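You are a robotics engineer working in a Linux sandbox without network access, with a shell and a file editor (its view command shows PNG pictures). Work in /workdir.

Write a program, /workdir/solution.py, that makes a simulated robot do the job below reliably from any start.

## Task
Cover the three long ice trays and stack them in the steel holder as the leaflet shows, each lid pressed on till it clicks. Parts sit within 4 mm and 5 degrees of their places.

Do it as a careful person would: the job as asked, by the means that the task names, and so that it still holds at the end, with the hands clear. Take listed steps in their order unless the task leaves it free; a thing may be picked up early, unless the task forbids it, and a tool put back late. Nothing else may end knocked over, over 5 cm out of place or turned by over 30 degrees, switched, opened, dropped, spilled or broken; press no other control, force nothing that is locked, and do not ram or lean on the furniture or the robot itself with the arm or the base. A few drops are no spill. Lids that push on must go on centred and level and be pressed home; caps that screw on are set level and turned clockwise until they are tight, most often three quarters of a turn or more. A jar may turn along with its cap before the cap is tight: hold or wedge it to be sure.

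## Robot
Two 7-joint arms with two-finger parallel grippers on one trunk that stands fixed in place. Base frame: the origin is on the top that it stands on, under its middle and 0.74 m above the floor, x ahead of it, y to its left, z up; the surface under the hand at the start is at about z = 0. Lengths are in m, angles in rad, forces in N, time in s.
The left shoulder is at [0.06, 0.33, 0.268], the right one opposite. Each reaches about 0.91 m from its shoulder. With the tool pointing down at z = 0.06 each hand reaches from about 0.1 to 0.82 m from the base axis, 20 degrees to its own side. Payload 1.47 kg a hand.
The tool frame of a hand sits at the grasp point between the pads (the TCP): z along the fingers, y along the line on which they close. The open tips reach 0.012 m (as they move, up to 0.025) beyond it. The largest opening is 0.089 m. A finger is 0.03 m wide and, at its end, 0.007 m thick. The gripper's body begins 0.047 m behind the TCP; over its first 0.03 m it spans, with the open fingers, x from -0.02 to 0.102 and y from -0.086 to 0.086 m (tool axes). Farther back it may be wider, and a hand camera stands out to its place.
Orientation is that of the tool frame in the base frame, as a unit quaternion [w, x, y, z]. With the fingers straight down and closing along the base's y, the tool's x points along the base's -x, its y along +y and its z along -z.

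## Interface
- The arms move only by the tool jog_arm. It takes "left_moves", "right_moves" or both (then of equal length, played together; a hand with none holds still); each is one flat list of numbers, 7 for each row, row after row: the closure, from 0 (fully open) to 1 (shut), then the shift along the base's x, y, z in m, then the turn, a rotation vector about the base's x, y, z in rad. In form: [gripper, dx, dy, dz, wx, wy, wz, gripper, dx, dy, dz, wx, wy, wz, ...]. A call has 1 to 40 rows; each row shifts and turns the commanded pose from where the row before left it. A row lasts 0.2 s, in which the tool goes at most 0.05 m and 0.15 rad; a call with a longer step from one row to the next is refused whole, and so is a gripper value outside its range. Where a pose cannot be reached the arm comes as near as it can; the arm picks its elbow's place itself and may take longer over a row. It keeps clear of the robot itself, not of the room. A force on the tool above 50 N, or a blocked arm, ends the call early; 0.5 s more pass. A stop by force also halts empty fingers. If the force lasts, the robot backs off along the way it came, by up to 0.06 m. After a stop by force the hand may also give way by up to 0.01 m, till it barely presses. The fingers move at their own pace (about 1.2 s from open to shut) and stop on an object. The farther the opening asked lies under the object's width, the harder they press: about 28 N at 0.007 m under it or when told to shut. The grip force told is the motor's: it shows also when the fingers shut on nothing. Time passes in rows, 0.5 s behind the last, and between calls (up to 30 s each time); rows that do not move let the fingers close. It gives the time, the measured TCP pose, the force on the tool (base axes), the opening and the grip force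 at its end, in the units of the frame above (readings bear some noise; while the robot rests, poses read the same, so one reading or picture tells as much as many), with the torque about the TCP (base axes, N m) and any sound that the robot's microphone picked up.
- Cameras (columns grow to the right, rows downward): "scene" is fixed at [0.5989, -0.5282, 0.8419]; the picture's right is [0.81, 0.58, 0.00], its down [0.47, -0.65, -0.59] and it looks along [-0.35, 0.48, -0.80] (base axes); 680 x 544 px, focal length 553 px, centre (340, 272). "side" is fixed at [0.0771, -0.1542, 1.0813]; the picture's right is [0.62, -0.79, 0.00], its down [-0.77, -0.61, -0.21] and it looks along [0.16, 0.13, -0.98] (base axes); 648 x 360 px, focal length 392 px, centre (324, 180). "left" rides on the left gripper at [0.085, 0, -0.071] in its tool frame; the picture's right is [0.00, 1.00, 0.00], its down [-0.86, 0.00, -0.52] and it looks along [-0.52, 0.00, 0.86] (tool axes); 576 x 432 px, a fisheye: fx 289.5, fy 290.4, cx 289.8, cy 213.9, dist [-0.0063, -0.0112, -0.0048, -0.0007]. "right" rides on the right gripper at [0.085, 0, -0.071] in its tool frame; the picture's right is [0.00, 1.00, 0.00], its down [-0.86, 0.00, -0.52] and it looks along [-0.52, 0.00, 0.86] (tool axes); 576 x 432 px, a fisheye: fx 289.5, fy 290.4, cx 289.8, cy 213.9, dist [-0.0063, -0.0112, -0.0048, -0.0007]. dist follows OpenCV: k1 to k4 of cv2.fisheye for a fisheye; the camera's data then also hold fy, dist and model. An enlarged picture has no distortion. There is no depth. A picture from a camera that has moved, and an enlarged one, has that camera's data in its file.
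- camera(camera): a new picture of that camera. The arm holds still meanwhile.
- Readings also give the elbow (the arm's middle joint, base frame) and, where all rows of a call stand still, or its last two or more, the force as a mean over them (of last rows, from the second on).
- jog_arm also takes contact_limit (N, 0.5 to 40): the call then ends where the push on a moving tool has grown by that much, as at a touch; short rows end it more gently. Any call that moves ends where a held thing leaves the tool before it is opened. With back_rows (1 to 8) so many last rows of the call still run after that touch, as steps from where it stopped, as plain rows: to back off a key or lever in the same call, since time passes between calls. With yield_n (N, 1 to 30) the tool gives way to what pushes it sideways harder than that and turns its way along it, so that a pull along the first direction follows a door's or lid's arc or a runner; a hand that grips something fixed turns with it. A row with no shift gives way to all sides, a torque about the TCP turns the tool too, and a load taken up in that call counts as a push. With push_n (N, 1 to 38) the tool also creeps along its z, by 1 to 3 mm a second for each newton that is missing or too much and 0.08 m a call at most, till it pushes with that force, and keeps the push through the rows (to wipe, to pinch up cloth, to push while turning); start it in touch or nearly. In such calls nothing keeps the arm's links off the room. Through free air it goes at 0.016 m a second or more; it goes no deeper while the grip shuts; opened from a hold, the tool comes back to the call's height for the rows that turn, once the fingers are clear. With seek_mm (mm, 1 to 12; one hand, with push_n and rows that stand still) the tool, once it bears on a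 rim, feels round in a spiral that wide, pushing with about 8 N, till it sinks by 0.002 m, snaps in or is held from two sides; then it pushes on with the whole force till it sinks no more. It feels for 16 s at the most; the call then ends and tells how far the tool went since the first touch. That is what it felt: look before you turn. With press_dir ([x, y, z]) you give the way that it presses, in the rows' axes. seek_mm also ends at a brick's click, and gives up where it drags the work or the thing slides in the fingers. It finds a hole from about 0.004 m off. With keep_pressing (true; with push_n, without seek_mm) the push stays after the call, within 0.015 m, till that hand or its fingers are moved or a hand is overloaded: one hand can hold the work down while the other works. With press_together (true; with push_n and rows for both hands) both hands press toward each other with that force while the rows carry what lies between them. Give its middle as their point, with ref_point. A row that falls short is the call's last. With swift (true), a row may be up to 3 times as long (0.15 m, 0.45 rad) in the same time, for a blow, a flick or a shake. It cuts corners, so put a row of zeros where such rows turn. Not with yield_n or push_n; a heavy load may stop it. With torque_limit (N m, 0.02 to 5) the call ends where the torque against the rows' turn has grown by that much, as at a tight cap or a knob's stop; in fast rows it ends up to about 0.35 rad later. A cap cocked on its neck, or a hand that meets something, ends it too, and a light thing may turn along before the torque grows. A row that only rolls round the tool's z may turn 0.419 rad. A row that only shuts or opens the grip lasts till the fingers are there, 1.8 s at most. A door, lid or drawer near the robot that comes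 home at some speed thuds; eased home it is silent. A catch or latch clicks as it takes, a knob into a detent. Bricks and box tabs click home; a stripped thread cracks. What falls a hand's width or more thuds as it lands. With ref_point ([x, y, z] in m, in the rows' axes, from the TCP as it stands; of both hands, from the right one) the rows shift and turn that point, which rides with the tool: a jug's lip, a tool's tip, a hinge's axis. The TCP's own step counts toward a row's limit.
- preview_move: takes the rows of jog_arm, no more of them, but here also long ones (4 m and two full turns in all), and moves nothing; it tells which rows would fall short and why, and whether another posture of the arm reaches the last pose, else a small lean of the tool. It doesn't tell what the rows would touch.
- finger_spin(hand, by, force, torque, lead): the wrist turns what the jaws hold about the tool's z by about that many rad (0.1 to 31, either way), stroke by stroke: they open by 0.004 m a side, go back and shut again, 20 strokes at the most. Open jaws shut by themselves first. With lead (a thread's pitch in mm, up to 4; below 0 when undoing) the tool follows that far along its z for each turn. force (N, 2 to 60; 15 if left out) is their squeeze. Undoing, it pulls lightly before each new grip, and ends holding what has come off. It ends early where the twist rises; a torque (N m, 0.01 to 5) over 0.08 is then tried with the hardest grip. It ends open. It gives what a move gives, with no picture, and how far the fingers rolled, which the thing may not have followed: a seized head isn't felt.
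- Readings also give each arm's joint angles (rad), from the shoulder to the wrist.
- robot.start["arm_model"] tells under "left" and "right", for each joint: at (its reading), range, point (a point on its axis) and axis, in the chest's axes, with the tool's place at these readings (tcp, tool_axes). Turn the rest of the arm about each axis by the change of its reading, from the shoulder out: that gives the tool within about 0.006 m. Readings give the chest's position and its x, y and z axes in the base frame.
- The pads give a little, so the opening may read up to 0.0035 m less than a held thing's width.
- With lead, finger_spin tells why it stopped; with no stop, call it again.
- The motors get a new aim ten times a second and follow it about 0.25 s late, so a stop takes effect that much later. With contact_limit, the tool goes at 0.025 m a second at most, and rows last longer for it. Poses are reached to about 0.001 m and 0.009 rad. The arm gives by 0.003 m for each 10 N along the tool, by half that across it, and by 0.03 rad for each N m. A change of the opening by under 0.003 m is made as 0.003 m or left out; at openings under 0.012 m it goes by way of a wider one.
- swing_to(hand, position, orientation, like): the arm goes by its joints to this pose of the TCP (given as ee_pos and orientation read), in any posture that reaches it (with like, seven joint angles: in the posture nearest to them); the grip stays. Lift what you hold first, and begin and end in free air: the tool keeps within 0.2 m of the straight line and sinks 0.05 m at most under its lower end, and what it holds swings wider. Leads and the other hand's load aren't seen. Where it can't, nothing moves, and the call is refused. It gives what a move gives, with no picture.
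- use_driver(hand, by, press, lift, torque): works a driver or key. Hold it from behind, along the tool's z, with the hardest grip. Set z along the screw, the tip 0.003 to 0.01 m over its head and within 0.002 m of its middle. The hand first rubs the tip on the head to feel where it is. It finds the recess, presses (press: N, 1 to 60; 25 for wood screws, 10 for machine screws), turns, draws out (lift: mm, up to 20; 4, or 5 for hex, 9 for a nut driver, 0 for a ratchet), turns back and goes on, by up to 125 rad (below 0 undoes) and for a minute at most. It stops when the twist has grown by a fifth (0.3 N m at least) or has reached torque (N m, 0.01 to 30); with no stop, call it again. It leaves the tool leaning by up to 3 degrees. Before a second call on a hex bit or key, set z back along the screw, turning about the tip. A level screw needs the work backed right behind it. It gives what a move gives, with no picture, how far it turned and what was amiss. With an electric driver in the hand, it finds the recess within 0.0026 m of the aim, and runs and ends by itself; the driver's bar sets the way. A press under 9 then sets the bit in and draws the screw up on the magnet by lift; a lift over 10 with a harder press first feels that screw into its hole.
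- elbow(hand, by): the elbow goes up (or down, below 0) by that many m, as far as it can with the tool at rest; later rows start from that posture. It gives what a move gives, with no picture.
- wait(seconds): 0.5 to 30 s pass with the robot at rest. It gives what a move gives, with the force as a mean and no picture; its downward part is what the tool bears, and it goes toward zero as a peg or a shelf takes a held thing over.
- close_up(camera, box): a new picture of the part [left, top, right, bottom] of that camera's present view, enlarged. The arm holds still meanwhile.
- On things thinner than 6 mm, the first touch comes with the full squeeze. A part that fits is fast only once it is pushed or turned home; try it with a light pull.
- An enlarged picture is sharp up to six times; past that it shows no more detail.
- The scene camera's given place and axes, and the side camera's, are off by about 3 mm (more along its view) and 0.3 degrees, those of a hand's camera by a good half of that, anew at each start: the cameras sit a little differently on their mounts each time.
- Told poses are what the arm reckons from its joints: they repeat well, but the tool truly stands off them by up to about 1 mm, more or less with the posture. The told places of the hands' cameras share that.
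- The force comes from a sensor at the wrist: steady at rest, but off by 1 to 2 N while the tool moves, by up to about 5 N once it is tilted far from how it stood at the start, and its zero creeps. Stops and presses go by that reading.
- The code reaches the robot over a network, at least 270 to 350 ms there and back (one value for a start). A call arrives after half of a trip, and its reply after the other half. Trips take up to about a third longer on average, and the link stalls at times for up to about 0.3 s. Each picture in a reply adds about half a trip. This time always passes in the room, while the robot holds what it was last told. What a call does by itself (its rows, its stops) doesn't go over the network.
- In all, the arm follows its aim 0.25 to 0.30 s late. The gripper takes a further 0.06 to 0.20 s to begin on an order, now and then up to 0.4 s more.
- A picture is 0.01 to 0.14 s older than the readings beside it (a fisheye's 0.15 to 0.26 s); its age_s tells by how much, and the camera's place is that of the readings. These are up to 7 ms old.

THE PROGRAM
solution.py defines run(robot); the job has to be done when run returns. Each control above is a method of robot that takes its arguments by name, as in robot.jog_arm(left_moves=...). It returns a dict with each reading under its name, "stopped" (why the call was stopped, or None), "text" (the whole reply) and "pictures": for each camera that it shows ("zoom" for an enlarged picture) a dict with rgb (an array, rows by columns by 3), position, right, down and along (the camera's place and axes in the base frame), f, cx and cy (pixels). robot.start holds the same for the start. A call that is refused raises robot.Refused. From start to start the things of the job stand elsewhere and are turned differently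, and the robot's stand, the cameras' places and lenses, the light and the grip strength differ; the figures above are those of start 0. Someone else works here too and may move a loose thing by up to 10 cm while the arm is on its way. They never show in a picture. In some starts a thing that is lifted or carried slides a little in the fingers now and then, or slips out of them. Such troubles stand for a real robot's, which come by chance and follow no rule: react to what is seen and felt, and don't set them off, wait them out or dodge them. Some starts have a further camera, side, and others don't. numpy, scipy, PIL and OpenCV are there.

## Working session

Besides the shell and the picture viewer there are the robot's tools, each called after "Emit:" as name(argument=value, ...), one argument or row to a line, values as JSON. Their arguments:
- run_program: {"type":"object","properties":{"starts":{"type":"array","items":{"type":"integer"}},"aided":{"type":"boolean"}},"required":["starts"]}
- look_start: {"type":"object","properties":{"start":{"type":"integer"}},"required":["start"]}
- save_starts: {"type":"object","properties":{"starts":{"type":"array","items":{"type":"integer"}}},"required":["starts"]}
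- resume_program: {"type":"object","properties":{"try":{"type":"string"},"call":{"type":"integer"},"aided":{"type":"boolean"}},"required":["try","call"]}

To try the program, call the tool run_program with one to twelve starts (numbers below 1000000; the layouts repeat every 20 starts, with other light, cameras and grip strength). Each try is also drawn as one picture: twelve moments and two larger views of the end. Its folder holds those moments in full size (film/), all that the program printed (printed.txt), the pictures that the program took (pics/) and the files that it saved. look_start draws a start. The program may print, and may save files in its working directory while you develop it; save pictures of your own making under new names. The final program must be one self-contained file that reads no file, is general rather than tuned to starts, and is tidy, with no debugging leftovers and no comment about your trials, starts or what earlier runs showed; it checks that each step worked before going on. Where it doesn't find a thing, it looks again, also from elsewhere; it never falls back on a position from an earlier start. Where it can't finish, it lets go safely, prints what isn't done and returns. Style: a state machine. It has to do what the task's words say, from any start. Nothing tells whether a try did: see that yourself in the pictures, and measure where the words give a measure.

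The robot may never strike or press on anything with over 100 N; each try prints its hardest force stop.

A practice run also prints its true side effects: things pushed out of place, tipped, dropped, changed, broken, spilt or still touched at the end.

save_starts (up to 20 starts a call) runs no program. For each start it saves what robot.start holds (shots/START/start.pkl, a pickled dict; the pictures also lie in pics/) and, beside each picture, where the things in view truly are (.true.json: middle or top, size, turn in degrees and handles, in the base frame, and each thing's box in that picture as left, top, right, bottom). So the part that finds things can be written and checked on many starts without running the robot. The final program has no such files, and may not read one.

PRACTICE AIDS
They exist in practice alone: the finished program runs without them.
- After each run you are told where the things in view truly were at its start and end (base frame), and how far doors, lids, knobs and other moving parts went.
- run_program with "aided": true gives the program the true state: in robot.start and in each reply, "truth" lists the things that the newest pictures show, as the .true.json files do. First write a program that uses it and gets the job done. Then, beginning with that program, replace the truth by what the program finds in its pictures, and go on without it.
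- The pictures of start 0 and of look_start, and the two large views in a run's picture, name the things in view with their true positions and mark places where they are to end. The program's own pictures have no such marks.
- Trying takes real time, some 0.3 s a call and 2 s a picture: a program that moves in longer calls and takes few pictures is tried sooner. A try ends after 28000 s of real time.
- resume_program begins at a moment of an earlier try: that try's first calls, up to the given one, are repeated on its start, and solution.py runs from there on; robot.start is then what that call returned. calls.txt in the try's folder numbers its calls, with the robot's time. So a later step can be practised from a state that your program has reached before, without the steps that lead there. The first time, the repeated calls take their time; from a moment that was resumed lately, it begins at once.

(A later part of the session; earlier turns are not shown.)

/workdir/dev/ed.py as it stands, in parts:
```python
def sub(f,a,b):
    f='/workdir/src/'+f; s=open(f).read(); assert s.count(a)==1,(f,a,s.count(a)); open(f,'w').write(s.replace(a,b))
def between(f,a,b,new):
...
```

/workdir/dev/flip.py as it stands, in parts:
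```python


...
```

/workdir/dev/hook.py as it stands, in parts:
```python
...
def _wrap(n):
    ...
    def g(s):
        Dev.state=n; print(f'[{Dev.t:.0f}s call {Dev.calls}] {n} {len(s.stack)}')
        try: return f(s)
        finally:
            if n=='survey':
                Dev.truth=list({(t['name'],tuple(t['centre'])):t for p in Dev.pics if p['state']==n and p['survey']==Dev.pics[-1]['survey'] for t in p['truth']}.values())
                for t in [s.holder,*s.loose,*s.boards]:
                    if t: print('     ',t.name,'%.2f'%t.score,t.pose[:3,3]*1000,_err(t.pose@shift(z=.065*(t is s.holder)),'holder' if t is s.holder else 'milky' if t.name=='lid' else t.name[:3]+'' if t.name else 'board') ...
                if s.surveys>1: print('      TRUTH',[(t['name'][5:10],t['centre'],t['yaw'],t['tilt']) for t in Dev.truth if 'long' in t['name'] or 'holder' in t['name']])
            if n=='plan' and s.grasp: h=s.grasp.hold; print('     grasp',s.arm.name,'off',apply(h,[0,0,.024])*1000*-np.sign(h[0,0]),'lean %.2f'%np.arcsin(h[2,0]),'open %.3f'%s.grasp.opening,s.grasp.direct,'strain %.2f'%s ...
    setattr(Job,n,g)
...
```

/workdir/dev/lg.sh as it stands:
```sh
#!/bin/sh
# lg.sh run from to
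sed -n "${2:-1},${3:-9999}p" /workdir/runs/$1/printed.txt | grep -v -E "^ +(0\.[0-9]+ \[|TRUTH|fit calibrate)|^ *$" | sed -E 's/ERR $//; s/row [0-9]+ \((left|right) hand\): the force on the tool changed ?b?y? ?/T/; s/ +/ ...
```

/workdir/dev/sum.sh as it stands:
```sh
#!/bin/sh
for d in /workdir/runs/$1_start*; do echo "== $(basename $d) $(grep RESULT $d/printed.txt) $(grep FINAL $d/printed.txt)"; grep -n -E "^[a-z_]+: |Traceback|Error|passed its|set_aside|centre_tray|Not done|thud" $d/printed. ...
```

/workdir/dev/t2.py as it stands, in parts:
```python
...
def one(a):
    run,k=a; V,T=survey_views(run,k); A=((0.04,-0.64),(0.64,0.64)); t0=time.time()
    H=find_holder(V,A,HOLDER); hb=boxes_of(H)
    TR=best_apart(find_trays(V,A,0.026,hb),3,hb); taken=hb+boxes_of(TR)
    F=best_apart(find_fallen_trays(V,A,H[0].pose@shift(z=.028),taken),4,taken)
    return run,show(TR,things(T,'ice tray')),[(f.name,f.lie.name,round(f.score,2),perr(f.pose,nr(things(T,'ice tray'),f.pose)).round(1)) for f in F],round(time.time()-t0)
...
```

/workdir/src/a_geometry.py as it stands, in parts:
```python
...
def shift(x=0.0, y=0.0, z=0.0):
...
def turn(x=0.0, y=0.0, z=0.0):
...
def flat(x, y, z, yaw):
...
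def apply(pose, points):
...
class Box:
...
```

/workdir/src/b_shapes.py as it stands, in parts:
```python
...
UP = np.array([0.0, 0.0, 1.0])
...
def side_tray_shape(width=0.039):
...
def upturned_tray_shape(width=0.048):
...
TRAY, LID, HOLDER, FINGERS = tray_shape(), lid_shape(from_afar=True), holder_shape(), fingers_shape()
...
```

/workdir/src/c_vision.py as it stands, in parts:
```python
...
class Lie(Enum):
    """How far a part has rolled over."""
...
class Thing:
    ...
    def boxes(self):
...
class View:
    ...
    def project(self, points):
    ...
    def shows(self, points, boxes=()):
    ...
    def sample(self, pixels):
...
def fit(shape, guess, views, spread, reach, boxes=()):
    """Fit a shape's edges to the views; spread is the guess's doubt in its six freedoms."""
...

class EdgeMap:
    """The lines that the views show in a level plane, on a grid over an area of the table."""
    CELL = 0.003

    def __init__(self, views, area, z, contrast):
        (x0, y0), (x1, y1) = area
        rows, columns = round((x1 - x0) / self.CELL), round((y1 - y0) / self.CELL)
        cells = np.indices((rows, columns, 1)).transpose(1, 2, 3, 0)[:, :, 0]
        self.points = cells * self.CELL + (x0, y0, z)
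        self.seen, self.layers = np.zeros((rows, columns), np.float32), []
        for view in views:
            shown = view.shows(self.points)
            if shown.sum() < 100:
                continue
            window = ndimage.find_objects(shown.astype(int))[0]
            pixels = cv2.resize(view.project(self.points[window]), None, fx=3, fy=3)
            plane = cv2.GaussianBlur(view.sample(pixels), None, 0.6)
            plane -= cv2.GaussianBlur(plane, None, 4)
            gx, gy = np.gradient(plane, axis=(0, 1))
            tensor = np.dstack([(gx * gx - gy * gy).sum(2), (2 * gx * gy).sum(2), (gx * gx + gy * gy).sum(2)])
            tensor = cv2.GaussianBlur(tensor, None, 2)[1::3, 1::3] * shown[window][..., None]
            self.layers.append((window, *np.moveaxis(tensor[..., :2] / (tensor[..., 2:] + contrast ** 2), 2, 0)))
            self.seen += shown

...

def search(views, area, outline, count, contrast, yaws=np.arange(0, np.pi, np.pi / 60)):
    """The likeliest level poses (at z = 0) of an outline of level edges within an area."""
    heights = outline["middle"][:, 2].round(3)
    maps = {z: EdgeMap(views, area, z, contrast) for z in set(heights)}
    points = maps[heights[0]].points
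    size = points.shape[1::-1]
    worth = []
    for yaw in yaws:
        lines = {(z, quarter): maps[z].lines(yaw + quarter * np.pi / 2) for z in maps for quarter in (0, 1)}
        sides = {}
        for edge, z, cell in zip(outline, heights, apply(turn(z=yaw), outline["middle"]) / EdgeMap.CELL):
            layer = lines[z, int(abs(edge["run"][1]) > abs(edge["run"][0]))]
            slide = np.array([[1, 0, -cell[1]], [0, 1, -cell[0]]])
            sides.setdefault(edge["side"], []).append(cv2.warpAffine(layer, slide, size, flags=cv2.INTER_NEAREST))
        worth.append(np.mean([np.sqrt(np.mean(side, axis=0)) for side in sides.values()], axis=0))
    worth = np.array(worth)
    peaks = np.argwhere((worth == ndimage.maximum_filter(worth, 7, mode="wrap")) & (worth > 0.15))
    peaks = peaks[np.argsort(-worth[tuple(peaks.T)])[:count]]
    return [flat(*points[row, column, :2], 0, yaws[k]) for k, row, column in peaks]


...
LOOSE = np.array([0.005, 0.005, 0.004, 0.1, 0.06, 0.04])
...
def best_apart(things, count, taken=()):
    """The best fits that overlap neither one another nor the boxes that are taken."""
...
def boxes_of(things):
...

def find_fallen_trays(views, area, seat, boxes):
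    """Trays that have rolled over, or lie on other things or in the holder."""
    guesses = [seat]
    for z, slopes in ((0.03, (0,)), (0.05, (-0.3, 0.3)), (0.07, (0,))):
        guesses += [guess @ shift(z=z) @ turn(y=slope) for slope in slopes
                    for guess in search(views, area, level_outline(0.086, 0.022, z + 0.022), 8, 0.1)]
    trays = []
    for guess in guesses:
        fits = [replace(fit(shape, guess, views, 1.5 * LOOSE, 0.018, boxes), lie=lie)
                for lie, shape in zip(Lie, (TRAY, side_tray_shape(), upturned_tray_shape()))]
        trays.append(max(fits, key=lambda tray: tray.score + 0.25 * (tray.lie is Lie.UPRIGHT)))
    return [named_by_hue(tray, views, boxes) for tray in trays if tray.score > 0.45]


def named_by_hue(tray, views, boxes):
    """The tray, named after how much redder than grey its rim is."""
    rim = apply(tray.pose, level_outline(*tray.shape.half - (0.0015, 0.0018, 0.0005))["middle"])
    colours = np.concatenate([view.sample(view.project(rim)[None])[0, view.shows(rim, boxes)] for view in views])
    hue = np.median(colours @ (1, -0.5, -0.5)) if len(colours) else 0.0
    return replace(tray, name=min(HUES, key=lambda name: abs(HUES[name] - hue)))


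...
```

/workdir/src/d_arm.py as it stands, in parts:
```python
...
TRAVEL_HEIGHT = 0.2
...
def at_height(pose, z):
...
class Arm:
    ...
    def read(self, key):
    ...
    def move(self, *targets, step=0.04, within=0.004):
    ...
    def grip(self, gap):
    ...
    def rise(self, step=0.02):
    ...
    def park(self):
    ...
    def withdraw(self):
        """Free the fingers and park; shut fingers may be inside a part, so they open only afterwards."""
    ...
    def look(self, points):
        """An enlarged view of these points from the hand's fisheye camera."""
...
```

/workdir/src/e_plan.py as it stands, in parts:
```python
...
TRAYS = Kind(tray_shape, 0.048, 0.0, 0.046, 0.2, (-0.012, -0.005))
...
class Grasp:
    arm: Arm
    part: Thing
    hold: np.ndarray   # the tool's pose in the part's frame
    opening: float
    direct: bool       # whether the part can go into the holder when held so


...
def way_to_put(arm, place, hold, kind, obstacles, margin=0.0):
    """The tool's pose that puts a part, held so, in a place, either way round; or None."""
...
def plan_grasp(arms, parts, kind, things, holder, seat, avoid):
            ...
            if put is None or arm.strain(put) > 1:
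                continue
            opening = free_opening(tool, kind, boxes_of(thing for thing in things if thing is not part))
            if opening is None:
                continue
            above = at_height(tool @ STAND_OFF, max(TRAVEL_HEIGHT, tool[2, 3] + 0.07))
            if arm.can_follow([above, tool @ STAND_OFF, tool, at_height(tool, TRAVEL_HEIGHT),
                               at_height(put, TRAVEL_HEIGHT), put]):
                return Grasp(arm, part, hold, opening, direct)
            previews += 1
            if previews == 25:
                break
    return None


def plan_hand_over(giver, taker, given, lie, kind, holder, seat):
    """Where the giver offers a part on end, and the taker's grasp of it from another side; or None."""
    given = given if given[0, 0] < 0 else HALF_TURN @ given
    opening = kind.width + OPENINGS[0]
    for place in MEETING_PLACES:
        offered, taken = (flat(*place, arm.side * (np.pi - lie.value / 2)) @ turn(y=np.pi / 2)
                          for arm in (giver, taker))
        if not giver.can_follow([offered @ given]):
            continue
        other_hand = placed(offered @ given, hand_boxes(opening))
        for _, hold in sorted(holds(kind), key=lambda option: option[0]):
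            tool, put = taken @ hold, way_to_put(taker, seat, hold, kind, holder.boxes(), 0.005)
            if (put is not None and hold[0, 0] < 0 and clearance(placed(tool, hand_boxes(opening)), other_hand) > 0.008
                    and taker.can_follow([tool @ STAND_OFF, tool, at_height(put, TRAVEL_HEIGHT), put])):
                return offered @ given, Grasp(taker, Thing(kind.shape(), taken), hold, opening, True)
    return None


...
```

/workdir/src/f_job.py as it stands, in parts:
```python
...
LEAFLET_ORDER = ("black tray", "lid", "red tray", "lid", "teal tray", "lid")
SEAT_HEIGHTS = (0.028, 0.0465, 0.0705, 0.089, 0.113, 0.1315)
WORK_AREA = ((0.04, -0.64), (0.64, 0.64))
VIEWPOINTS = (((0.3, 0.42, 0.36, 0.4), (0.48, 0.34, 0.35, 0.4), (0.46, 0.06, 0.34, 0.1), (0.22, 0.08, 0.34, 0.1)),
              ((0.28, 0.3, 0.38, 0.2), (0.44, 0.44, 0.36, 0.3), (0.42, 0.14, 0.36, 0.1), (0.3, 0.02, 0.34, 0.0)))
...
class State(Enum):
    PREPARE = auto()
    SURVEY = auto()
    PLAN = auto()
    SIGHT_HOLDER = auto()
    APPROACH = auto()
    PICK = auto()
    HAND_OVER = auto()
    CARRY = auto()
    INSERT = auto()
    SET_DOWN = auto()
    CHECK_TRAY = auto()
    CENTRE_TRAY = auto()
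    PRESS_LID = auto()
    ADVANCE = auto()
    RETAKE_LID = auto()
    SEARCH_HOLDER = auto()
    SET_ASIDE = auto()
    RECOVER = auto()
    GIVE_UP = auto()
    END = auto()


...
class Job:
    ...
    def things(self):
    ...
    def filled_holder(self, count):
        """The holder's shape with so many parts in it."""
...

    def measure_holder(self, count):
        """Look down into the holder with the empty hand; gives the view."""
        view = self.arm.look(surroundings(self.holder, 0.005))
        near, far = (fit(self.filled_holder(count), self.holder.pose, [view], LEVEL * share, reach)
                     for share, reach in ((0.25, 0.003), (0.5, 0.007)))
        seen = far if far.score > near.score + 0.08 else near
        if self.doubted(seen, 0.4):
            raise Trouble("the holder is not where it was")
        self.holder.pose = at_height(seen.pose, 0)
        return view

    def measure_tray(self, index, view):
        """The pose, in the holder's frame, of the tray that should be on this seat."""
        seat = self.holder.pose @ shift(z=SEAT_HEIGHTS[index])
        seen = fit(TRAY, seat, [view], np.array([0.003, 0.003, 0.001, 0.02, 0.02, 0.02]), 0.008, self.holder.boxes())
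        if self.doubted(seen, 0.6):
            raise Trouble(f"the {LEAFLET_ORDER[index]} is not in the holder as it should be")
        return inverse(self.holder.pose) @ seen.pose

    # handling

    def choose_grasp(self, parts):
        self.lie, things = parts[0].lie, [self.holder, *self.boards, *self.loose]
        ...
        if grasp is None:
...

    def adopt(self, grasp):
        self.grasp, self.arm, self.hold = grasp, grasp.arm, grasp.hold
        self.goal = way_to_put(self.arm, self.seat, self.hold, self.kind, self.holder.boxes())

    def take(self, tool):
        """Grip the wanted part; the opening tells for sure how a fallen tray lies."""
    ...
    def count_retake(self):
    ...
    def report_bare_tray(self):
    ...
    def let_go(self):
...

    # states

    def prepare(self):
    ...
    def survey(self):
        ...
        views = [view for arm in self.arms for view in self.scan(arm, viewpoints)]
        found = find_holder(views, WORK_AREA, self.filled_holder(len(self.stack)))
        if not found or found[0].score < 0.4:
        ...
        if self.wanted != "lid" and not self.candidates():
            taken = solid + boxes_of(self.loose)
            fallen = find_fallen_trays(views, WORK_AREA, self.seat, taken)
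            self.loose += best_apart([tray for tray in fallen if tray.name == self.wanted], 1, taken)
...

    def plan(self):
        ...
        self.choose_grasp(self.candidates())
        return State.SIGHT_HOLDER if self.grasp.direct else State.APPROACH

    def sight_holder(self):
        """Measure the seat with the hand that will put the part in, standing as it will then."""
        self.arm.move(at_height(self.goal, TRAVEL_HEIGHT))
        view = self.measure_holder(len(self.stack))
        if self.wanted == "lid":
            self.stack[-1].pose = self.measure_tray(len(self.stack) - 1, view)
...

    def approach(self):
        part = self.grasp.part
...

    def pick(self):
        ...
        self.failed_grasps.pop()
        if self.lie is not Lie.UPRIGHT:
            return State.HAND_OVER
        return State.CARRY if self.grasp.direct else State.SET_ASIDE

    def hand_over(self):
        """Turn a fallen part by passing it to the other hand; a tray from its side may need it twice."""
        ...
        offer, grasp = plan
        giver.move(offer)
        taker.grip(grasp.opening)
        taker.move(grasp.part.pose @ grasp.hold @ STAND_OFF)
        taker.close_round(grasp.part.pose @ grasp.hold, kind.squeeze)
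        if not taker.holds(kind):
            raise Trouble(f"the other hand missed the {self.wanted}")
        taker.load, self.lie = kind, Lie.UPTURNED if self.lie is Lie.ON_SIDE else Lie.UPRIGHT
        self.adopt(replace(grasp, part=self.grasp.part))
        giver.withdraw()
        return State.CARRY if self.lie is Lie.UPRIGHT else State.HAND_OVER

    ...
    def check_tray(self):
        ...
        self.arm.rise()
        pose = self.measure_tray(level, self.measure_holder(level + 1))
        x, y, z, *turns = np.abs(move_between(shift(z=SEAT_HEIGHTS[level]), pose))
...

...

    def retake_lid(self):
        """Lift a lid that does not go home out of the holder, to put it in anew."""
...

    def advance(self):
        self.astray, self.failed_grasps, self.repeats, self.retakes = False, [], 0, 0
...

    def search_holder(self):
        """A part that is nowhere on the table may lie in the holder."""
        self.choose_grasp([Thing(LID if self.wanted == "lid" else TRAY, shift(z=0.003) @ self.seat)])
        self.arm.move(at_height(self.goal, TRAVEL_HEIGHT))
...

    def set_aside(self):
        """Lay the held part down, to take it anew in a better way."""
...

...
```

View /tmp/a.png

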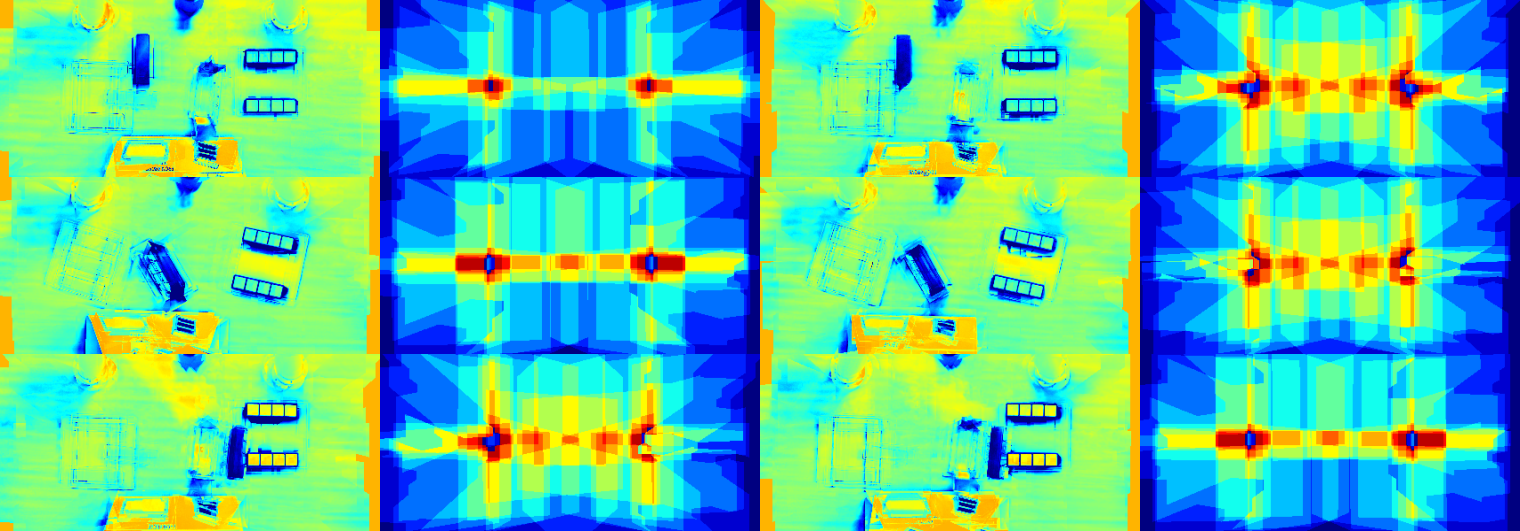

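```bash
cd /workdir/dev; python3 - <<'E'
from ed import *
c='c_vision.py'
sub(c,'''class EdgeMap:
    """The lines that the views show in a level plane, on a grid over an area of the table."""
    CELL = 0.003

    def __init__(self, views, area, z, contrast):
        (x0, y0), (x1, y1) = area
        rows, columns = round((x1 - x0) / self.CELL), round((y1 - y0) / self.CELL)
        cells = np.indices((rows, columns, 1)).transpose(1, 2, 3, 0)[:, :, 0]
        self.points = cells * self.CELL + (x0, y0, z)
        self.seen, self.layers = np.zeros((rows, columns), np.float32), []
        for view in views:
            shown = view.shows(self.points)''','''GRID_STEP = 0.003
GRID = np.dstack(np.indices((200, 427, 1))) * GRID_STEP + (0.04, -0.64, 0)    # the table within reach


class EdgeMap:
    """The lines that the views show in a level plane over the table."""

    def __init__(self, views, z, contrast):
        points = GRID + z * UP
        self.seen, self.layers = np.zeros(GRID.shape[:2], np.float32), []
        for view in views:
            shown = view.shows(points)''')
sub(c,'self.points[window]','points[window]')
between(c,'def search(','LEVEL = ','''def peak_poses(worth, yaws, count):
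    """The level poses on the table where maps over the grid, one for each yaw, are highest."""
    worth = np.array(worth)
    peaks = np.argwhere((worth == ndimage.maximum_filter(worth, 7, mode="wrap")) & (worth > 0.15))
    peaks = peaks[np.argsort(-worth[tuple(peaks.T)])[:count]]
    return [flat(*GRID[row, column], yaws[k]) for k, row, column in peaks]


def search(views, outline, count, contrast, yaws=YAWS):
    """The likeliest poses on the table of an outline of level edges."""
    heights = outline["middle"][:, 2].round(3)
    maps = {z: EdgeMap(views, z, contrast) for z in set(heights)}
    size, worth = GRID.shape[1::-1], []
    for yaw in yaws:
        lines = {(z, quarter): maps[z].lines(yaw + quarter * np.pi / 2) for z in maps for quarter in (0, 1)}
        sides = {}
        for edge, z, cell in zip(outline, heights, apply(turn(z=yaw), outline["middle"]) / GRID_STEP):
            layer = lines[z, int(abs(edge["run"][1]) > abs(edge["run"][0]))]
            slide = np.array([[1, 0, -cell[1]], [0, 1, -cell[0]]])
            sides.setdefault(edge["side"], []).append(cv2.warpAffine(layer, slide, size, flags=cv2.INTER_NEAREST))
        worth.append(np.mean([np.sqrt(np.mean(side, axis=0)) for side in sides.values()], axis=0))
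    return peak_poses(worth, yaws, count)


def search_dark(views, z, count, boxes):
    """The likeliest poses on the table of a tray, from where it is dark at that height."""
    points, dark, seen = GRID + z * UP, 0, 0
    for view in views:
        shown = view.shows(points, boxes)
        darker = np.median(view.log.min(2)) - view.sample(view.project(points)).min(2)
        dark, seen = dark + shown * np.clip(darker, 0, 1.2), seen + shown
    around = GRID[:63, :63] - GRID[31, 31]
    masks = [(np.abs(apply(turn(z=-yaw), around)) < TRAY.half).all(2) for yaw in YAWS]
    return peak_poses([cv2.filter2D(dark / (seen + 0.5), -1, mask / mask.sum()) for mask in masks], YAWS, count)


''')
sub(c,'GRID_STEP = 0.003\n','YAWS = np.arange(0, np.pi, np.pi / 60)\nGRID_STEP = 0.003\n')
between(c,'def find_fallen_trays','def named_by_hue','''def find_fallen_trays(views, boxes):
    """Trays that have rolled over or lie on other things."""
    trays, covered = [], [Box(box.pose, box.half + 0.004) for box in boxes]
    for z, slopes in ((0.022, (0,)), (0.034, (0,)), (0.05, (-0.3, 0.3)), (0.07, (0,))):
        for guess, slope in itertools.product(search_dark(views, z + 0.015, 3, covered), slopes):
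            for lie, shape in zip(Lie, (TRAY, side_tray_shape(), upturned_tray_shape())):
                rough = fit(shape, guess @ shift(z=z) @ turn(y=slope), views, 1.5 * LOOSE, 0.02, boxes)
                if rough.score > 0.3:
                    trays.append(replace(fit(shape, rough.pose, views, LOOSE, 0.012, boxes), lie=lie))
    trays = [tray for tray in trays if tray.score > 0.45]
    upright = [tray for tray in trays if tray.lie is Lie.UPRIGHT]
    return [named_by_hue(tray, views, boxes) for tray in upright + best_apart(trays, 3, boxes_of(upright))]


''')
s=open('/workdir/src/'+c).read().replace('views, area, ','views, '); open('/workdir/src/'+c,'w').write(s)
f='f_job.py'
s=open('/workdir/src/'+f).read().replace('WORK_AREA, self.seat, ','').replace('WORK_AREA, ','').replace('WORK_AREA = ((0.04, -0.64), (0.64, 0.64))\n','').replace('RETAKE_LID','RETAKE'); open('/workdir/src/'+f,'w').write(s)
sub(f,'''    def measure_holder(self, count):
        """Look down into the holder with the empty hand; gives the view."""
        view = self.arm.look(''','''    def measure_holder(self, arm, count):
        """Look down into the holder with an empty hand; gives the view."""
        view = arm.look(''')
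sub(f,'''    # handling
''','''    def measure_seat(self, grasp):
        """Measure the seat with the hand that will put the part in, standing as it will then."""
        grasp.arm.move(at_height(grasp.put, TRAVEL_HEIGHT))
        view = self.measure_holder(grasp.arm, len(self.stack))
        if self.wanted == "lid":
            self.stack[-1].pose = self.measure_tray(len(self.stack) - 1, view)

    # handling
''')
between(f,'    def sight_holder(self)','    def approach(self)','''    def sight_holder(self):
        self.measure_seat(self.grasp)
        return State.APPROACH

''')
sub(f,'self.measure_holder(level + 1)','self.measure_holder(self.arm, level + 1)')
sub(f,'''        self.grasp, self.arm, self.hold = grasp, grasp.arm, grasp.hold
        self.goal = way_to_put(self.arm, self.seat, self.hold, self.kind, self.holder.boxes())
''','''        self.grasp, self.arm, self.hold, self.goal = grasp, grasp.arm, grasp.hold, grasp.put
''')
sub(f,'''        if self.lie is not Lie.UPRIGHT:
            return State.HAND_OVER
        return State.CARRY if self.grasp.direct else State.SET_ASIDE

''','''        return self.onward()

''')
sub(f,'''            return State.CARRY if self.grasp.direct else State.SET_ASIDE''','''            return self.onward()''')
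sub(f,'''        giver.withdraw()
        return State.CARRY if self.lie is Lie.UPRIGHT else State.HAND_OVER''','''        giver.withdraw()
        return self.onward()''')
sub(f,'''        giver.move(offer)
        taker.grip(grasp.opening)
''','''        taker.grip(grasp.opening)
        self.measure_seat(grasp)
        taker.park()
        giver.move(offer)
''')
sub(f,'State.SIGHT_HOLDER if self.grasp.direct else State.APPROACH','State.APPROACH if self.goal is None else State.SIGHT_HOLDER')
sub(f,'''    # states
''','''    def onward(self):
        """The state that deals with the part just taken."""
        if self.lie is not Lie.UPRIGHT:
            return State.HAND_OVER
        return State.SET_ASIDE if self.goal is None else State.CARRY

    # states
''')
between(f,'    def retake_lid(self)','    def advance(self)','''    def retake(self):
        """Lift a part that is not home out of the holder, to put it in anew."""
        self.count_retake()
        tool = self.grasp.part.pose @ self.hold
        self.arm.move(at_height(tool, TRAVEL_HEIGHT))
        self.take(tool)
        if self.wanted == "lid" and abs(self.arm.gap - TRAYS.held_gap) < 0.003:
            self.let_go()
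            self.report_bare_tray()
        self.arm.rise(step=0.01)
        return self.onward()

''')
between(f,'        self.choose_grasp([Thing(LID if','    def set_aside','''        if self.wanted != "lid":
            self.choose_grasp([Thing(TRAY, shift(z=0.003) @ self.seat, lie=Lie.UPTURNED)])
            return State.RETAKE
        self.choose_grasp([Thing(LID, self.seat)])
        self.arm.move(at_height(self.seat @ self.hold, TRAVEL_HEIGHT))
        self.measure_holder(self.arm, len(self.stack) + 1)
        self.arm.heard_click = False
        return State.PRESS_LID

''')
e='e_plan.py'
sub(e,'    direct: bool       # whether the part can go into the holder when held so','    put: np.ndarray    # the tool\'s pose with the part on its seat; None if, held so, it cannot go there')
sub(e,'Grasp(arm, part, hold, opening, direct)','Grasp(arm, part, hold, opening, put if direct else None)')
sub(e,'hold, opening, True)','hold, opening, put)')
E
sed -i "s/s.grasp.direct,/s.grasp.put is not None,s.lie.name,/; s/print('     ',t.name,'%.2f'%t.score/print('     ',t.name+(' '+t.lie.name)*(t.lie.value>0),'%.2f'%t.score/" hook.py
sed -i 's/V,A,/V,/g; s/H\[0\].pose@shift(z=.028),//' t2.py sv.py sv2.py; sed -i "s/return run,show.*/return run,len(TR),[(f.name,f.lie.name,'%.2f'%f.score,(f.pose[:3,3]*1000).round(),np.degrees([yaw_of(f.pose),tilt_of(f.pose)]).round()) for f in F],round(time.time()-t0)/" t2.py
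cd ..; ./build.sh dev/hook.py dev/flip.py; cd dev; python3 t2.py 022_start49:1 022_start49:2 018_start28:1 018_start28:2 018_start29:2 018_start29:3
```

```text
022_start49 2 [('black tray', 'UPTURNED', '0.71', array([ 237., -161.,   19.]), array([180.,   2.]))] 29
022_start49 2 [('black tray', 'UPTURNED', '0.69', array([ 238., -162.,   19.]), array([0., 1.]))] 35
018_start28 2 [('black tray', 'ON_SIDE', '0.51', array([352., -85.,  82.]), array([29.,  9.]))] 34
018_start28 2 [] 36
018_start29 2 [('black tray', 'UPTURNED', '0.53', array([370., 162.,  32.]), array([175.,   5.]))] 36
018_start29 2 [('black tray', 'ON_SIDE', '0.73', array([373., 161.,  31.]), array([175.,   1.]))] 33
```

```bash
cd /workdir/dev; python3 - <<'E'
from ed import *
sub('f_job.py','taken = solid + boxes_of(self.loose)','taken = boxes_of([Thing(self.filled_holder(len(LEAFLET_ORDER)), self.holder.pose), *self.loose])')
E
cd ..; ./build.sh dev/hook.py dev/flip.py
```

```text
(no output)
```

Emit:
run_program(
  starts=[49,55],
  aided=true,
)

```text
start 49: the program ran to its end; ended at 1567 s after 913 calls; force stops 0; side effects: none; picture: runs/023_start49/film.png
truly, at the start (base frame, m): steel freezer holder middle [0.36, 0.051, 0.065], turned 174.0 degrees; long black ice tray middle [0.314, 0.273, 0.028], turned -90.0 degrees; long red ice tray middle [0.397, 0.272, 0.028], turned -90.0 degrees; long teal ice tray middle [0.231, 0.273, 0.028], turned -90.0 degrees; long milky lid middle [0.266, -0.31, 0.019], turned -92.0 degrees; long milky lid middle [0.375, -0.199, 0.017], turned 84.0 degrees; long milky lid middle [0.456, -0.323, 0.022], turned -92.0 degrees; blue lid board middle [0.373, -0.32, 0.008], turned -92.0 degrees; blue tray board middle [0.314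, 0.273, 0.006], turned -90.0 degrees; ice tray leaflet middle [0.624, -0.048, 0.133], turned -90.0 degrees
truly, at the end (base frame, m): steel freezer holder middle [0.278, 0.032, 0.065], turned 170.0 degrees; long black ice tray middle [0.278, 0.031, 0.028], turned -10.0 degrees; long red ice tray middle [0.279, 0.031, 0.071], turned -10.0 degrees; long teal ice tray middle [0.28, 0.031, 0.113], turned 170.0 degrees; long milky lid middle [0.279, 0.031, 0.089], turned -10.0 degrees; long milky lid middle [0.28, 0.031, 0.132], turned -9.0 degrees; long milky lid middle [0.278, 0.031, 0.047], turned 171.0 degrees; blue lid board middle [0.373, -0.32, 0.008], turned -92.0 degrees; blue tray board middle [0.314, 0.273, 0.006], turned -90.0 degrees

start 55: the program ran to its end; ended at 198 s after 123 calls; force stops 0; side effects: none; picture: runs/023_start55/film.png
truly, at the start (base frame, m): steel freezer holder middle [0.283, 0.057, 0.065], turned -150.0 degrees; long black ice tray middle [0.328, 0.298, 0.028], turned -91.0 degrees; long red ice tray middle [0.411, 0.296, 0.028], turned -91.0 degrees; long teal ice tray middle [0.245, 0.299, 0.028], turned -91.0 degrees; long milky lid middle [0.214, -0.277, 0.018], turned 132.0 degrees; long milky lid middle [0.35, -0.225, 0.022], turned -96.0 degrees; long milky lid middle [0.433, -0.234, 0.022], turned -96.0 degrees; blue lid board middle [0.35, -0.225, 0.008], turned -96.0 degrees; ice tray leaflet middle [0.602, 0.083, 0.133], turned -90.0 degrees; blue tray board middle [0.328, 0.298, 0.006], turned -91.0 degrees
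truly, at the end (base frame, m): steel freezer holder middle [0.283, 0.057, 0.065], turned -150.0 degrees; long black ice tray middle [0.339, -0.06, 0.02], turned 0.0 degrees; long red ice tray middle [0.411, 0.296, 0.028], turned -91.0 degrees; long teal ice tray middle [0.245, 0.299, 0.028], turned -91.0 degrees; long milky lid middle [0.214, -0.277, 0.018], turned 132.0 degrees; long milky lid middle [0.35, -0.225, 0.022], turned -96.0 degrees; long milky lid middle [0.433, -0.234, 0.022], turned -96.0 degrees; blue lid board middle [0.35, -0.225, 0.008], turned -96.0 degrees; blue tray board middle [0.328, 0.298, 0.006], turned -91.0 degrees
```

```bash
cd /workdir; dev/lg.sh 023_start49 22 260 170 | grep -v -E "^ (lid|teal tray|red tray) 0|sight_holder|advance|recover [0-9]|push_n.: (10|18)"; dev/sum.sh 023 14
```

```text
 black tray 0.61 [314. 271.8 27.7] [-1.2 0. -0.3 -0.4 0. 0. ]
[123s call 107] plan 0
 grasp left off [ -0.1 0. -10. ] lean 0.20 open 0.069 True UPRIGHT strain 0.00
[143s call 111] approach 0
 fit approach 0.83 moved [ 1.1 0.2 0.1 -0. -0. 0.1] ERR [-0.1 0.2 -0.2 -0.3 0. 0. ]
[152s call 114] pick 0
flip: black tray over
[162s call 119] hand_over 0
pick: dev
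[203s call 135] set_aside 0
 jog {'contact_limit': 4} T z 0.0350 F [-0.1 -0.4 0.3] 0.0464 27.8
[230s call 144] survey 0
 black tray UPTURNED 0.71 [ 237. -163.4 19.4] 
[269s call 194] plan 0
 grasp right off [-30. 0. -12.6] lean -0.00 open 0.069 True UPTURNED strain 0.42
[306s call 198] approach 0
 fit approach 0.74 moved [ 2.1 1.1 0.1 -0. -0.1 0.1] 
[318s call 201] pick 0
[327s call 205] hand_over 0
 fit fit_held 0.90 moved [ 0.4 -0.1 -1.8 0.1 0.2 -0. ] ERR [ 0.3 -0.3 -2.9 -0.2 22.8 157. ] x23
[367s call 221] carry 0
 fit carry 0.49 moved [-1.8 -0.8 0. 0. 0. -0.2] ERR [-0.2 0.3 0. -0.1 0. 0. ]
 fit fit_held 0.89 moved [-0.1 -0.1 -2.4 0.1 -0.4 0.2] ERR [ 0.7 -0. -0.5 0.4 0.8 0. ] x1
[380s call 230] insert 0
[387s call 232] set_down 0
 jog {'contact_limit': 4} T z 0.0509 [-0.3 0.2 0.7] F [ 0.5 0.7 -0.6] 0.0464 27.8
 jog {'contact_limit': 4} T z 0.0512 [-0.1 0.2 1. ] F [0.2 0.7 0.3] 0.0464 28.0
[397s call 239] check_tray 0
 fit measure_tray 0.88 moved [-0.8 0.2 0.3 -0. -0.1 0. ] ERR [0.2 0.1 0.3 0.2 0.1 0. ]
[405s call 242] plan 1
 grasp right off [14. -0. 9.] lean -0.00 open 0.074 True UPRIGHT strain 0.00
 fit measure_tray 0.82 moved [ 1.2 0.5 0.3 -0. -0.4 -0.1] ERR [ 1.6 -0.5 0.3 0.2 0.4 0. ]
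[412s call 246] approach 1
 fit approach 0.81 moved [ 0.4 0.2 -0.2 0. 0. 0.2] ERR [-0.9 0.7 -0.7 0. 1.7 0. ]
[420s call 249] pick 1
flip: lid in
[431s call 254] hand_over 1
 fit measure_tray 0.83 moved [ 0.5 0.8 0.1 -0. -0.2 -0.1] ERR [0.4 0.1 0.1 0.2 0.2 0. ]
[466s call 269] carry 1
 fit carry 0.62 moved [ 0.1 -1.3 -0. 0. 0. -0.2] ERR [ 0.8 -0.9 -0. 0.1 0. 0. ]
 fit fit_held 0.82 moved [ 1.1 -0.2 -3. 0. 0.9 0.5] ERR [ -0.3 -0.8 -0.8 0.5 4.9 179. ] x3
[479s call 278] insert 1
[485s call 280] set_down 1
 jog {'contact_limit': 4} T z 0.0733 [-0.5 0.4 11.4] F [-0.5 0.3 0. ] 0.0388 2.4
 jog {'contact_limit': 4} T z 0.0732 [-0.4 0.6 11.3] F [-0.4 0.4 0.2] 0.0388 2.3
[495s call 287] press_lid 1
 jog {'contact_limit': 3} T z 0.0826 [29.3 -0.8 20.7] F [-0.8 0.2 0.3] 0.0436 0.1
 jog {'contact_limit': 3} T z 0.0825 [29.2 -0.7 20.6] F [-0.6 0.3 0.4] 0.0436 0.0
 felt 0.044 6.0
 jog {'contact_limit': 3} T z 0.0763 [29.2 -0.5 14.4] F [-0.4 0.4 0.3] 0.0196 0.1
 jog {'contact_limit': 3} T z 0.0762 [29.3 -0.5 14.3] F [-0.5 0.8 0.5] 0.0196 0.1
 felt 0.02 0.4
[526s call 303] retake 1
[541s call 307] hand_over 1
 fit fit_held 0.93 moved [ 0.4 0.1 -1.9 0. 0.3 -0.3] ERR [ -0.1 -0. -2. -0.1 23.3 157. ] x1
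 fit measure_tray 0.85 moved [ 1.2 0.7 0.3 -0. -0.4 0. ] ERR [ 1.3 -0.2 0.3 0.4 0.4 0. ]
[579s call 323] carry 1
 fit carry 0.40 moved [0.2 0.1 0. 0. 0. 0.5] ERR [1.2 0.3 0. 0.9 0. 0. ]
 fit fit_held 0.95 moved [-2. -0.3 -3.2 -0.1 0.8 0.1] ERR [ 1.2 -0.9 -1.4 0.2 0.9 1. ] x1
[592s call 332] insert 1
[598s call 334] set_down 1
 jog {'contact_limit': 4} T z 0.0631 [ 0.1 -0. 0.1] F [0.4 0.3 1.3] 0.0532 28.3
 jog {'contact_limit': 4} T z 0.0632 [ 0. -0.1 0.2] F [-0.5 -0.1 1.6] 0.0532 28.3
[610s call 341] press_lid 1
 jog {'contact_limit': 3} T z 0.0782 [-15.1 -0.7 15.2] F [0.2 0.1 0.9] 0.0436 0.0
 jog {'contact_limit': 3} T z 0.0781 [-15.4 -0.7 15.1] F [ 0.1 -0.1 0.8] 0.0436 0.1
 felt 0.044 1.6
 jog {'contact_limit': 3} T z 0.0773 [-16.3 -0.4 14.3] F [0.2 0.4 0.7] 0.0196 0.1
 jog {'contact_limit': 3} T z 0.0773 [-16.3 -0.7 14.3] F [0. 0.1 0.7] 0.0196 0.1
 felt 0.02 1.5
 jog {'push_n': 25} | heard snap z 0.0755 [-16.6 -1. 12.5] F [-2.7 -3.8 25.6] 0.0208 2.7
[644s call 359] plan 2
 grasp left off [ -0.1 0. -10. ] lean 0.20 open 0.069 True UPRIGHT strain 0.00
[650s call 363] approach 2
 fit approach 0.95 moved [ 0.7 0.4 -0. -0. 0.1 0.1] ERR [ 0.5 0.2 0.1 -0.3 0.1 0. ]
[658s call 366] pick 2
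flip: red tray side
pick: the left arm fell short
[675s call 375] set_aside 2
[699s call 385] survey 2
[739s call 431] plan 2
 grasp left off [ -0.1 0. -10. ] lean 0.20 open 0.069 True UPRIGHT strain 0.00
[761s call 435] approach 2
 fit approach 0.97 moved [ 1.1 0.6 0.1 -0. 0. -0. ] ERR [ 0.3 -0.1 -0. -0.1 0. 0. ]
[769s call 438] pick 2
[779s call 443] carry 2
 fit carry 0.45 moved [ 0.2 0.4 0. -0. 0. -0.1] ERR [0.7 1.3 0. 0.4 0. 0. ]
 fit fit_held 0.89 moved [ 0. 0.3 0.5 -0.2 0.2 0.1] ERR [1.1 0.3 0.2 0.1 0.2 0. ] x1
[790s call 452] insert 2
[795s call 454] set_down 2
 jog {'contact_limit': 4} T z 0.0838 [-0. -0.7 0.3] F [-1.1 0.2 -2.5] 0.046 26.9
 jog {'contact_limit': 4} T z 0.0838 [-0.1 -0.7 0.3] F [-1.1 0. -2.5] 0.046 26.5
[806s call 461] check_tray 2
 fit measure_tray 0.83 moved [-0.1 -0.1 0.3 0. -0.1 0.3] ERR [ 0.5 0.7 -0.2 -0.3 0.1 0. ]
[812s call 464] plan 3
 grasp right off [-30. 0. 11.] lean -0.00 open 0.074 True UPRIGHT strain 0.00
 fit measure_tray 0.85 moved [0.6 0.1 0.2 0. 0.3 0.3] ERR [ 0.1 1.6 -0.3 -0.4 0.3 0. ]
[819s call 468] approach 3
 fit approach 0.90 moved [ 2.6 -0.2 -0.1 -0. -0. -0.1] ERR [ 0.3 0.9 -1.3 0.3 7.5 7. ]
[828s call 471] pick 3
 jog {} row 3 (right hand): the held thing left the tool; t  z 0.0643 F [-0.4 0.4 -0.5] 0.0384 1.9
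flip: lid over
[838s call 476] hand_over 3
 fit measure_tray 0.82 moved [-0.1 -0.1 0.2 0. -0.1 0.2] ERR [ 0.1 0.6 -0.3 -0.3 0.1 0. ]
pick: dev
[875s call 492] set_aside 3
 jog {'contact_limit': 4} T z 0.0320 F [-1.1 0.2 0.4] 0.0388 1.7
[898s call 501] survey 3
[940s call 551] plan 3
 grasp right off [-0. 0. -9.] lean -0.00 open 0.074 True UPRIGHT strain 0.65
 fit measure_tray 0.81 moved [ 0.1 -0.2 0.4 0. -0.4 0.3] ERR [ 1.5 -0.3 -0.1 -0.4 0.4 0. ]
[965s call 555] approach 3
 fit approach 0.77 moved [ 1.9 -2.1 -0.2 0. -0. -0.4] ERR [ 0.6 -0.7 0.3 0.3 4. 5. ]
[974s call 558] pick 3
[986s call 563] carry 3
 fit carry 0.85 moved [ 0.4 -0.6 0. 0. -0. -0. ] ERR [ 1.8 -0.7 0. 0.3 0. 0. ]
 fit fit_held 0.89 moved [-1. 0.3 2.1 -0. -0.6 -0. ] ERR [ 1.1 -0.3 -4.9 0.2 0.6 12. ] x1
[996s call 572] insert 3
[1000s call 574] set_down 3
 jog {'contact_limit': 4} T z 0.1182 [-0.2 -0.3 16.3] F [-1.3 -4.5 1. ] 0.0544 28.2
 jog {'contact_limit': 4} T z 0.1147 [ 0.3 -0.2 12.8] F [-1.5 -5.1 2. ] 0.0544 27.8
 jog {'contact_limit': 4} T z 0.1050 [ 0.6 -0. 3.1] F [-0.8 -1.8 -0.5] 0.0544 27.1
 jog {'contact_limit': 4} T z 0.1050 [ 0.6 -0. 3.1] F [-0.6 -1.8 0.1] 0.0544 27.8
[1013s call 583] press_lid 3
 jog {'contact_limit': 3} T z 0.1205 [-0.6 -0.3 18.6] F [-0.1 0.4 1.4] 0.044 0.0
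 jog {'contact_limit': 3} T z 0.1205 [-1.1 0.1 18.6] F [-0.3 0.6 1.2] 0.044 0.1
 felt 0.044 1.5
 jog {'contact_limit': 3} T z 0.1198 [-1.1 0.5 17.9] F [-0.1 0.3 1. ] 0.02 0.0
 jog {'contact_limit': 3} T z 0.1198 [-0.9 0.3 17.9] F [-0.2 0.4 0.7] 0.02 0.1
 felt 0.02 1.5
[1046s call 601] plan 4
 grasp left off [-0.1 0. 10. ] lean 0.20 open 0.069 True UPRIGHT strain 0.81
[1054s call 605] approach 4
 fit approach 0.85 moved [-0.5 0.4 0.3 -0. 0.1 -0. ] ERR [-1.1 0.7 -1.1 -0.3 0.1 0. ]
[1063s call 608] pick 4
[1072s call 612] carry 4
 fit carry 0.45 moved [-0.2 0.2 -0. -0. -0. -0. ] ERR [ 0.6 1. -0. 0.5 0. 0. ]
 fit fit_held 0.91 moved [ 0.6 0. 0.6 0. -0.1 0.2] ERR [-0.6 -0.2 0.3 0.4 0.1 0. ] x1
[1082s call 621] insert 4
[1086s call 623] set_down 4
 jog {'contact_limit': 4} T z 0.1264 [-0.2 -0.1 0.5] F [-0.8 0.4 -1.7] 0.0464 25.8
 jog {'contact_limit': 4} T z 0.1263 [-0.3 0.1 0.4] F [-0.8 0.3 -2.2] 0.0464 26.1
[1097s call 630] check_tray 4
 fit measure_tray 0.84 moved [-0.8 0.5 0. -0. 0.4 0.1] ERR [ 0.1 -0.2 0. -0.3 0.4 0. ]
[1103s call 633] plan 5
 grasp left off [-0. 0. -1.] lean -0.00 open 0.074 True UPRIGHT strain 0.00
 fit measure_tray 0.87 moved [-3. 0.6 0.1 0. 0.2 0.1] ERR [-0.4 0.3 0.1 -0.5 0.2 0. ]
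[1109s call 637] approach 5
 fit approach 0.64 moved [ 1.7 0.2 -0.1 0. -0. -0.1] ERR [ 0.7 0.1 -1.4 0.3 4.7 180. ]
[1117s call 640] pick 5
[1126s call 644] carry 5
 fit carry 0.86 moved [-1.9 0.4 0. -0. -0. -0.1] ERR [0.6 1.1 0. 0.3 0. 0. ]
 fit fit_held 0.97 moved [-0.9 0.2 2.2 -0. -0. -0.1] ERR [ 0.2 -0.4 0.8 -0.2 0. 176. ] x1
[1133s call 650] insert 5
[1136s call 652] set_down 5
 jog {'contact_limit': 4} T z 0.1593 [-0.4 0.6 7. ] F [-0.3 0.1 -0.4] 0.0528 28.1
 jog {'contact_limit': 4} T z 0.1575 [-0.1 -0. 5.2] F [-0.2 0.3 0.1] 0.0532 28.3
 jog {'contact_limit': 4} T z 0.1575 [-0.1 0.1 5.2] F [-0.6 0.6 0.4] 0.0532 28.1
[1147s call 660] press_lid 5
 jog {'contact_limit': 3} T z 0.1612 [-1. 0.9 8.9] F [-0.7 0.8 0.4] 0.0196 0.1
== 023_start49 RESULT 6 setbacks 5 cpu 127 FINAL [(-0.2, 1.0, 28, 0, 0), (-0.2, 1.0, 47, 1, 0), (-1.2, 0.8, 71, 0, 0), (-1.2, 0.8, 89, 0, 0), (-2.1, 0.6, 113, 0, 0), (-2.1, 0.6, 132, 1, 0)]
17:sight_holder: the holder is not where it was
36:flip: black tray over
38:pick: dev
40:[203s call 135] set_aside 0
101:flip: lid in
148:flip: red tray side
149:pick: the left arm fell short
151:[675s call 375] set_aside 2
186:flip: lid over
189:pick: dev
191:[875s call 492] set_aside 3
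324:retake: the lid does not go onto its seat
== 023_start55 RESULT 0 setbacks 7 cpu 20 FINAL [(226.8, 254.8, 18, -78, 8), (10.0, 129.3, 20, -30, 180), (83.0, 277.7, 22, 54, 0), (15.6, 327.0, 22, 54, 0), (-230.4, -143.0, 28, 59, 0), (-88.1, -228.6, 28, 59, 0)]
20:flip: black tray over
22:pick: dev
24:[133s call 81] set_aside 0
26:recover: the right arm fell short
28:recover: the right arm fell short
30:recover: the right arm fell short
32:recover: the right arm fell short
34:recover: the right arm fell short
36:recover: the right arm fell short
38:give_up: the right arm fell short
39:Not done: black tray, lid, red tray, lid, teal tray, lid
```

```bash
cd /workdir; sed -n 84,100p runs/023_start55/calls.txt | tr '\n' ';'; dev/lg.sh 023_start55 18 28 250; cat > solution.py <<'E'
import numpy as np
def run(robot):
    s=robot.start
    print({k:(np.round(v,3).tolist() if k!='text' else v) for k,v in s.items() if 'joint' in k or 'ee_pos' in k or 'elbow' in k or 'orient' in k})
    print(s['text'][:600])
    r=robot.swing_to(hand='right',position=[0.34,-0.195,0.369],orientation=[0,0,1,0],like=[1.105, -0.635, -0.436, 2.135, -0.253, 1.595, -2.403])
    print(r['text'][:1200])
E
```

```text
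84 146.9 s jog_arm;85 150.0 s jog_arm;86 152.5 s jog_arm;87 153.8 s jog_arm;88 156.5 s jog_arm;89 159.7 s jog_arm;90 160.8 s jog_arm;91 161.9 s jog_arm;92 162.9 s jog_arm;93 164.2 s jog_arm;94 165.3 s jog_arm;95 166.4 s jog_arm;96 167.5 s jog_arm;97 168.6 s jog_arm;98 169.9 s jog_arm;99 171.0 s jog_arm;100 172.0 s jog_arm; fit approach 0.84 moved [-0.3 0.2 -0. 0. 0. -0. ] ERR [ 0.3 0.2 -0.5 0. 0. 0. ]
[83s call 61] pick 0
flip: black tray over
[92s call 65] hand_over 0
pick: dev
[132s call 80] recover 0
[133s call 81] set_aside 0
[152s call 86] recover 0
recover: the right arm fell short
[163s call 92] recover 0
recover: the right arm fell short
```

Emit:
resume_program(
  try="023_start55",
  call=90,
)

```text
start 55: the program ran to its end; ended at 166 s after 1 calls; force stops 0; side effects: none; picture: runs/024_start55/film.png
truly, at the start (base frame, m): steel freezer holder middle [0.283, 0.057, 0.065], turned -150.0 degrees; long black ice tray middle [0.328, 0.298, 0.028], turned -91.0 degrees; long red ice tray middle [0.411, 0.296, 0.028], turned -91.0 degrees; long teal ice tray middle [0.245, 0.299, 0.028], turned -91.0 degrees; long milky lid middle [0.214, -0.277, 0.018], turned 132.0 degrees; long milky lid middle [0.35, -0.225, 0.022], turned -96.0 degrees; long milky lid middle [0.433, -0.234, 0.022], turned -96.0 degrees; blue lid board middle [0.35, -0.225, 0.008], turned -96.0 degrees; ice tray leaflet middle [0.602, 0.083, 0.133], turned -90.0 degrees; blue tray board middle [0.328, 0.298, 0.006], turned -91.0 degrees
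truly, at the end (base frame, m): steel freezer holder middle [0.283, 0.057, 0.065], turned -150.0 degrees; long black ice tray middle [0.339, -0.06, 0.02], turned 0.0 degrees; long red ice tray middle [0.411, 0.296, 0.028], turned -91.0 degrees; long teal ice tray middle [0.245, 0.299, 0.028], turned -91.0 degrees; long milky lid middle [0.214, -0.277, 0.018], turned 132.0 degrees; long milky lid middle [0.35, -0.225, 0.022], turned -96.0 degrees; long milky lid middle [0.433, -0.234, 0.022], turned -96.0 degrees; blue tray board middle [0.328, 0.298, 0.006], turned -91.0 degrees; blue lid board middle [0.35, -0.225, 0.008], turned -96.0 degrees
{'left_ee_pos': [0.301, 0.471, 0.261], 'left_orientation': [0.141, 0.693, -0.693, 0.14], 'left_joint angles': [0.719, -1.229, -0.991, 2.347, -0.518, 1.667, -1.45], 'left_elbow': [-0.111, 0.539, 0.393], 'right_ee_pos': [0.385, -0.358, 0.239], 'right_orientation': [-0.088, 0.859, 0.475, 0.168], 'right_joint angles': [1.834, -1.538, -0.904, 2.283, 2.026, -1.655, -3.056], 'right_elbow': [0.176, -0.601, 0.31], "right joints allow a turn about the tool's z of": [6.283, 0.0]}
time_s: 160.8
left_ee_pos: [0.3006, 0.471, 0.2613]
left_orientation: [0.141, 0.693, -0.693, 0.14]
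left_ft_force: [0.1, 0.0, -0.1]
left_wrist_torque: [0.0, 0.01, 0.0]
left_finger_gap: 0.0888
left_grasp_force: 0.1
left_joint angles: [0.719, -1.229, -0.991, 2.347, -0.518, 1.667, -1.45]
left_elbow: [-0.111, 0.539, 0.393]
right_ee_pos: [0.385, -0.3584, 0.2391]
right_orientation: [-0.088, 0.859, 0.475, 0.168]
right_ft_force: [0.5, 0.2, -0.4]
right_wrist_torque: [0.0, 0.09, 0.01]
right_finger_gap: 0.0622
right_grasp_force: 0.1
right_joint angles: [1.834, -1.538, -0.904, 2.283, 2.026, -1.655, -3.056]

time_s: 165.5
left_ee_pos: [0.3006, 0.471, 0.2613]
left_orientation: [0.141, 0.693, -0.693, 0.14]
left_ft_force: [0.3, 0.1, -0.1]
left_wrist_torque: [-0.03, 0.05, -0.01]
left_finger_gap: 0.0888
left_grasp_force: 0.0
left_joint angles: [0.719, -1.229, -0.991, 2.347, -0.518, 1.667, -1.45]
left_elbow: [-0.111, 0.539, 0.393]
right_ee_pos: [0.3399, -0.1951, 0.3691]
right_orientation: [0.0, 0.002, 1.0, 0.0]
right_ft_force: [-0.1, 0.0, 0.2]
right_wrist_torque: [-0.02, 0.0, 0.0]
right_finger_gap: 0.0622
right_grasp_force: 0.1
right_joint angles: [1.061, -0.625, -0.41, 2.136, -0.236, 1.59, -2.421]
right_elbow: [0.014, -0.4559, 0.534]
chest position: [0.0002, -0.0001, 0.268]
chest axes: [[1.0, 0.0, 0.0], [0.0, 1.0, 0.0], [0.0, 0.0, 1.0]]
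```

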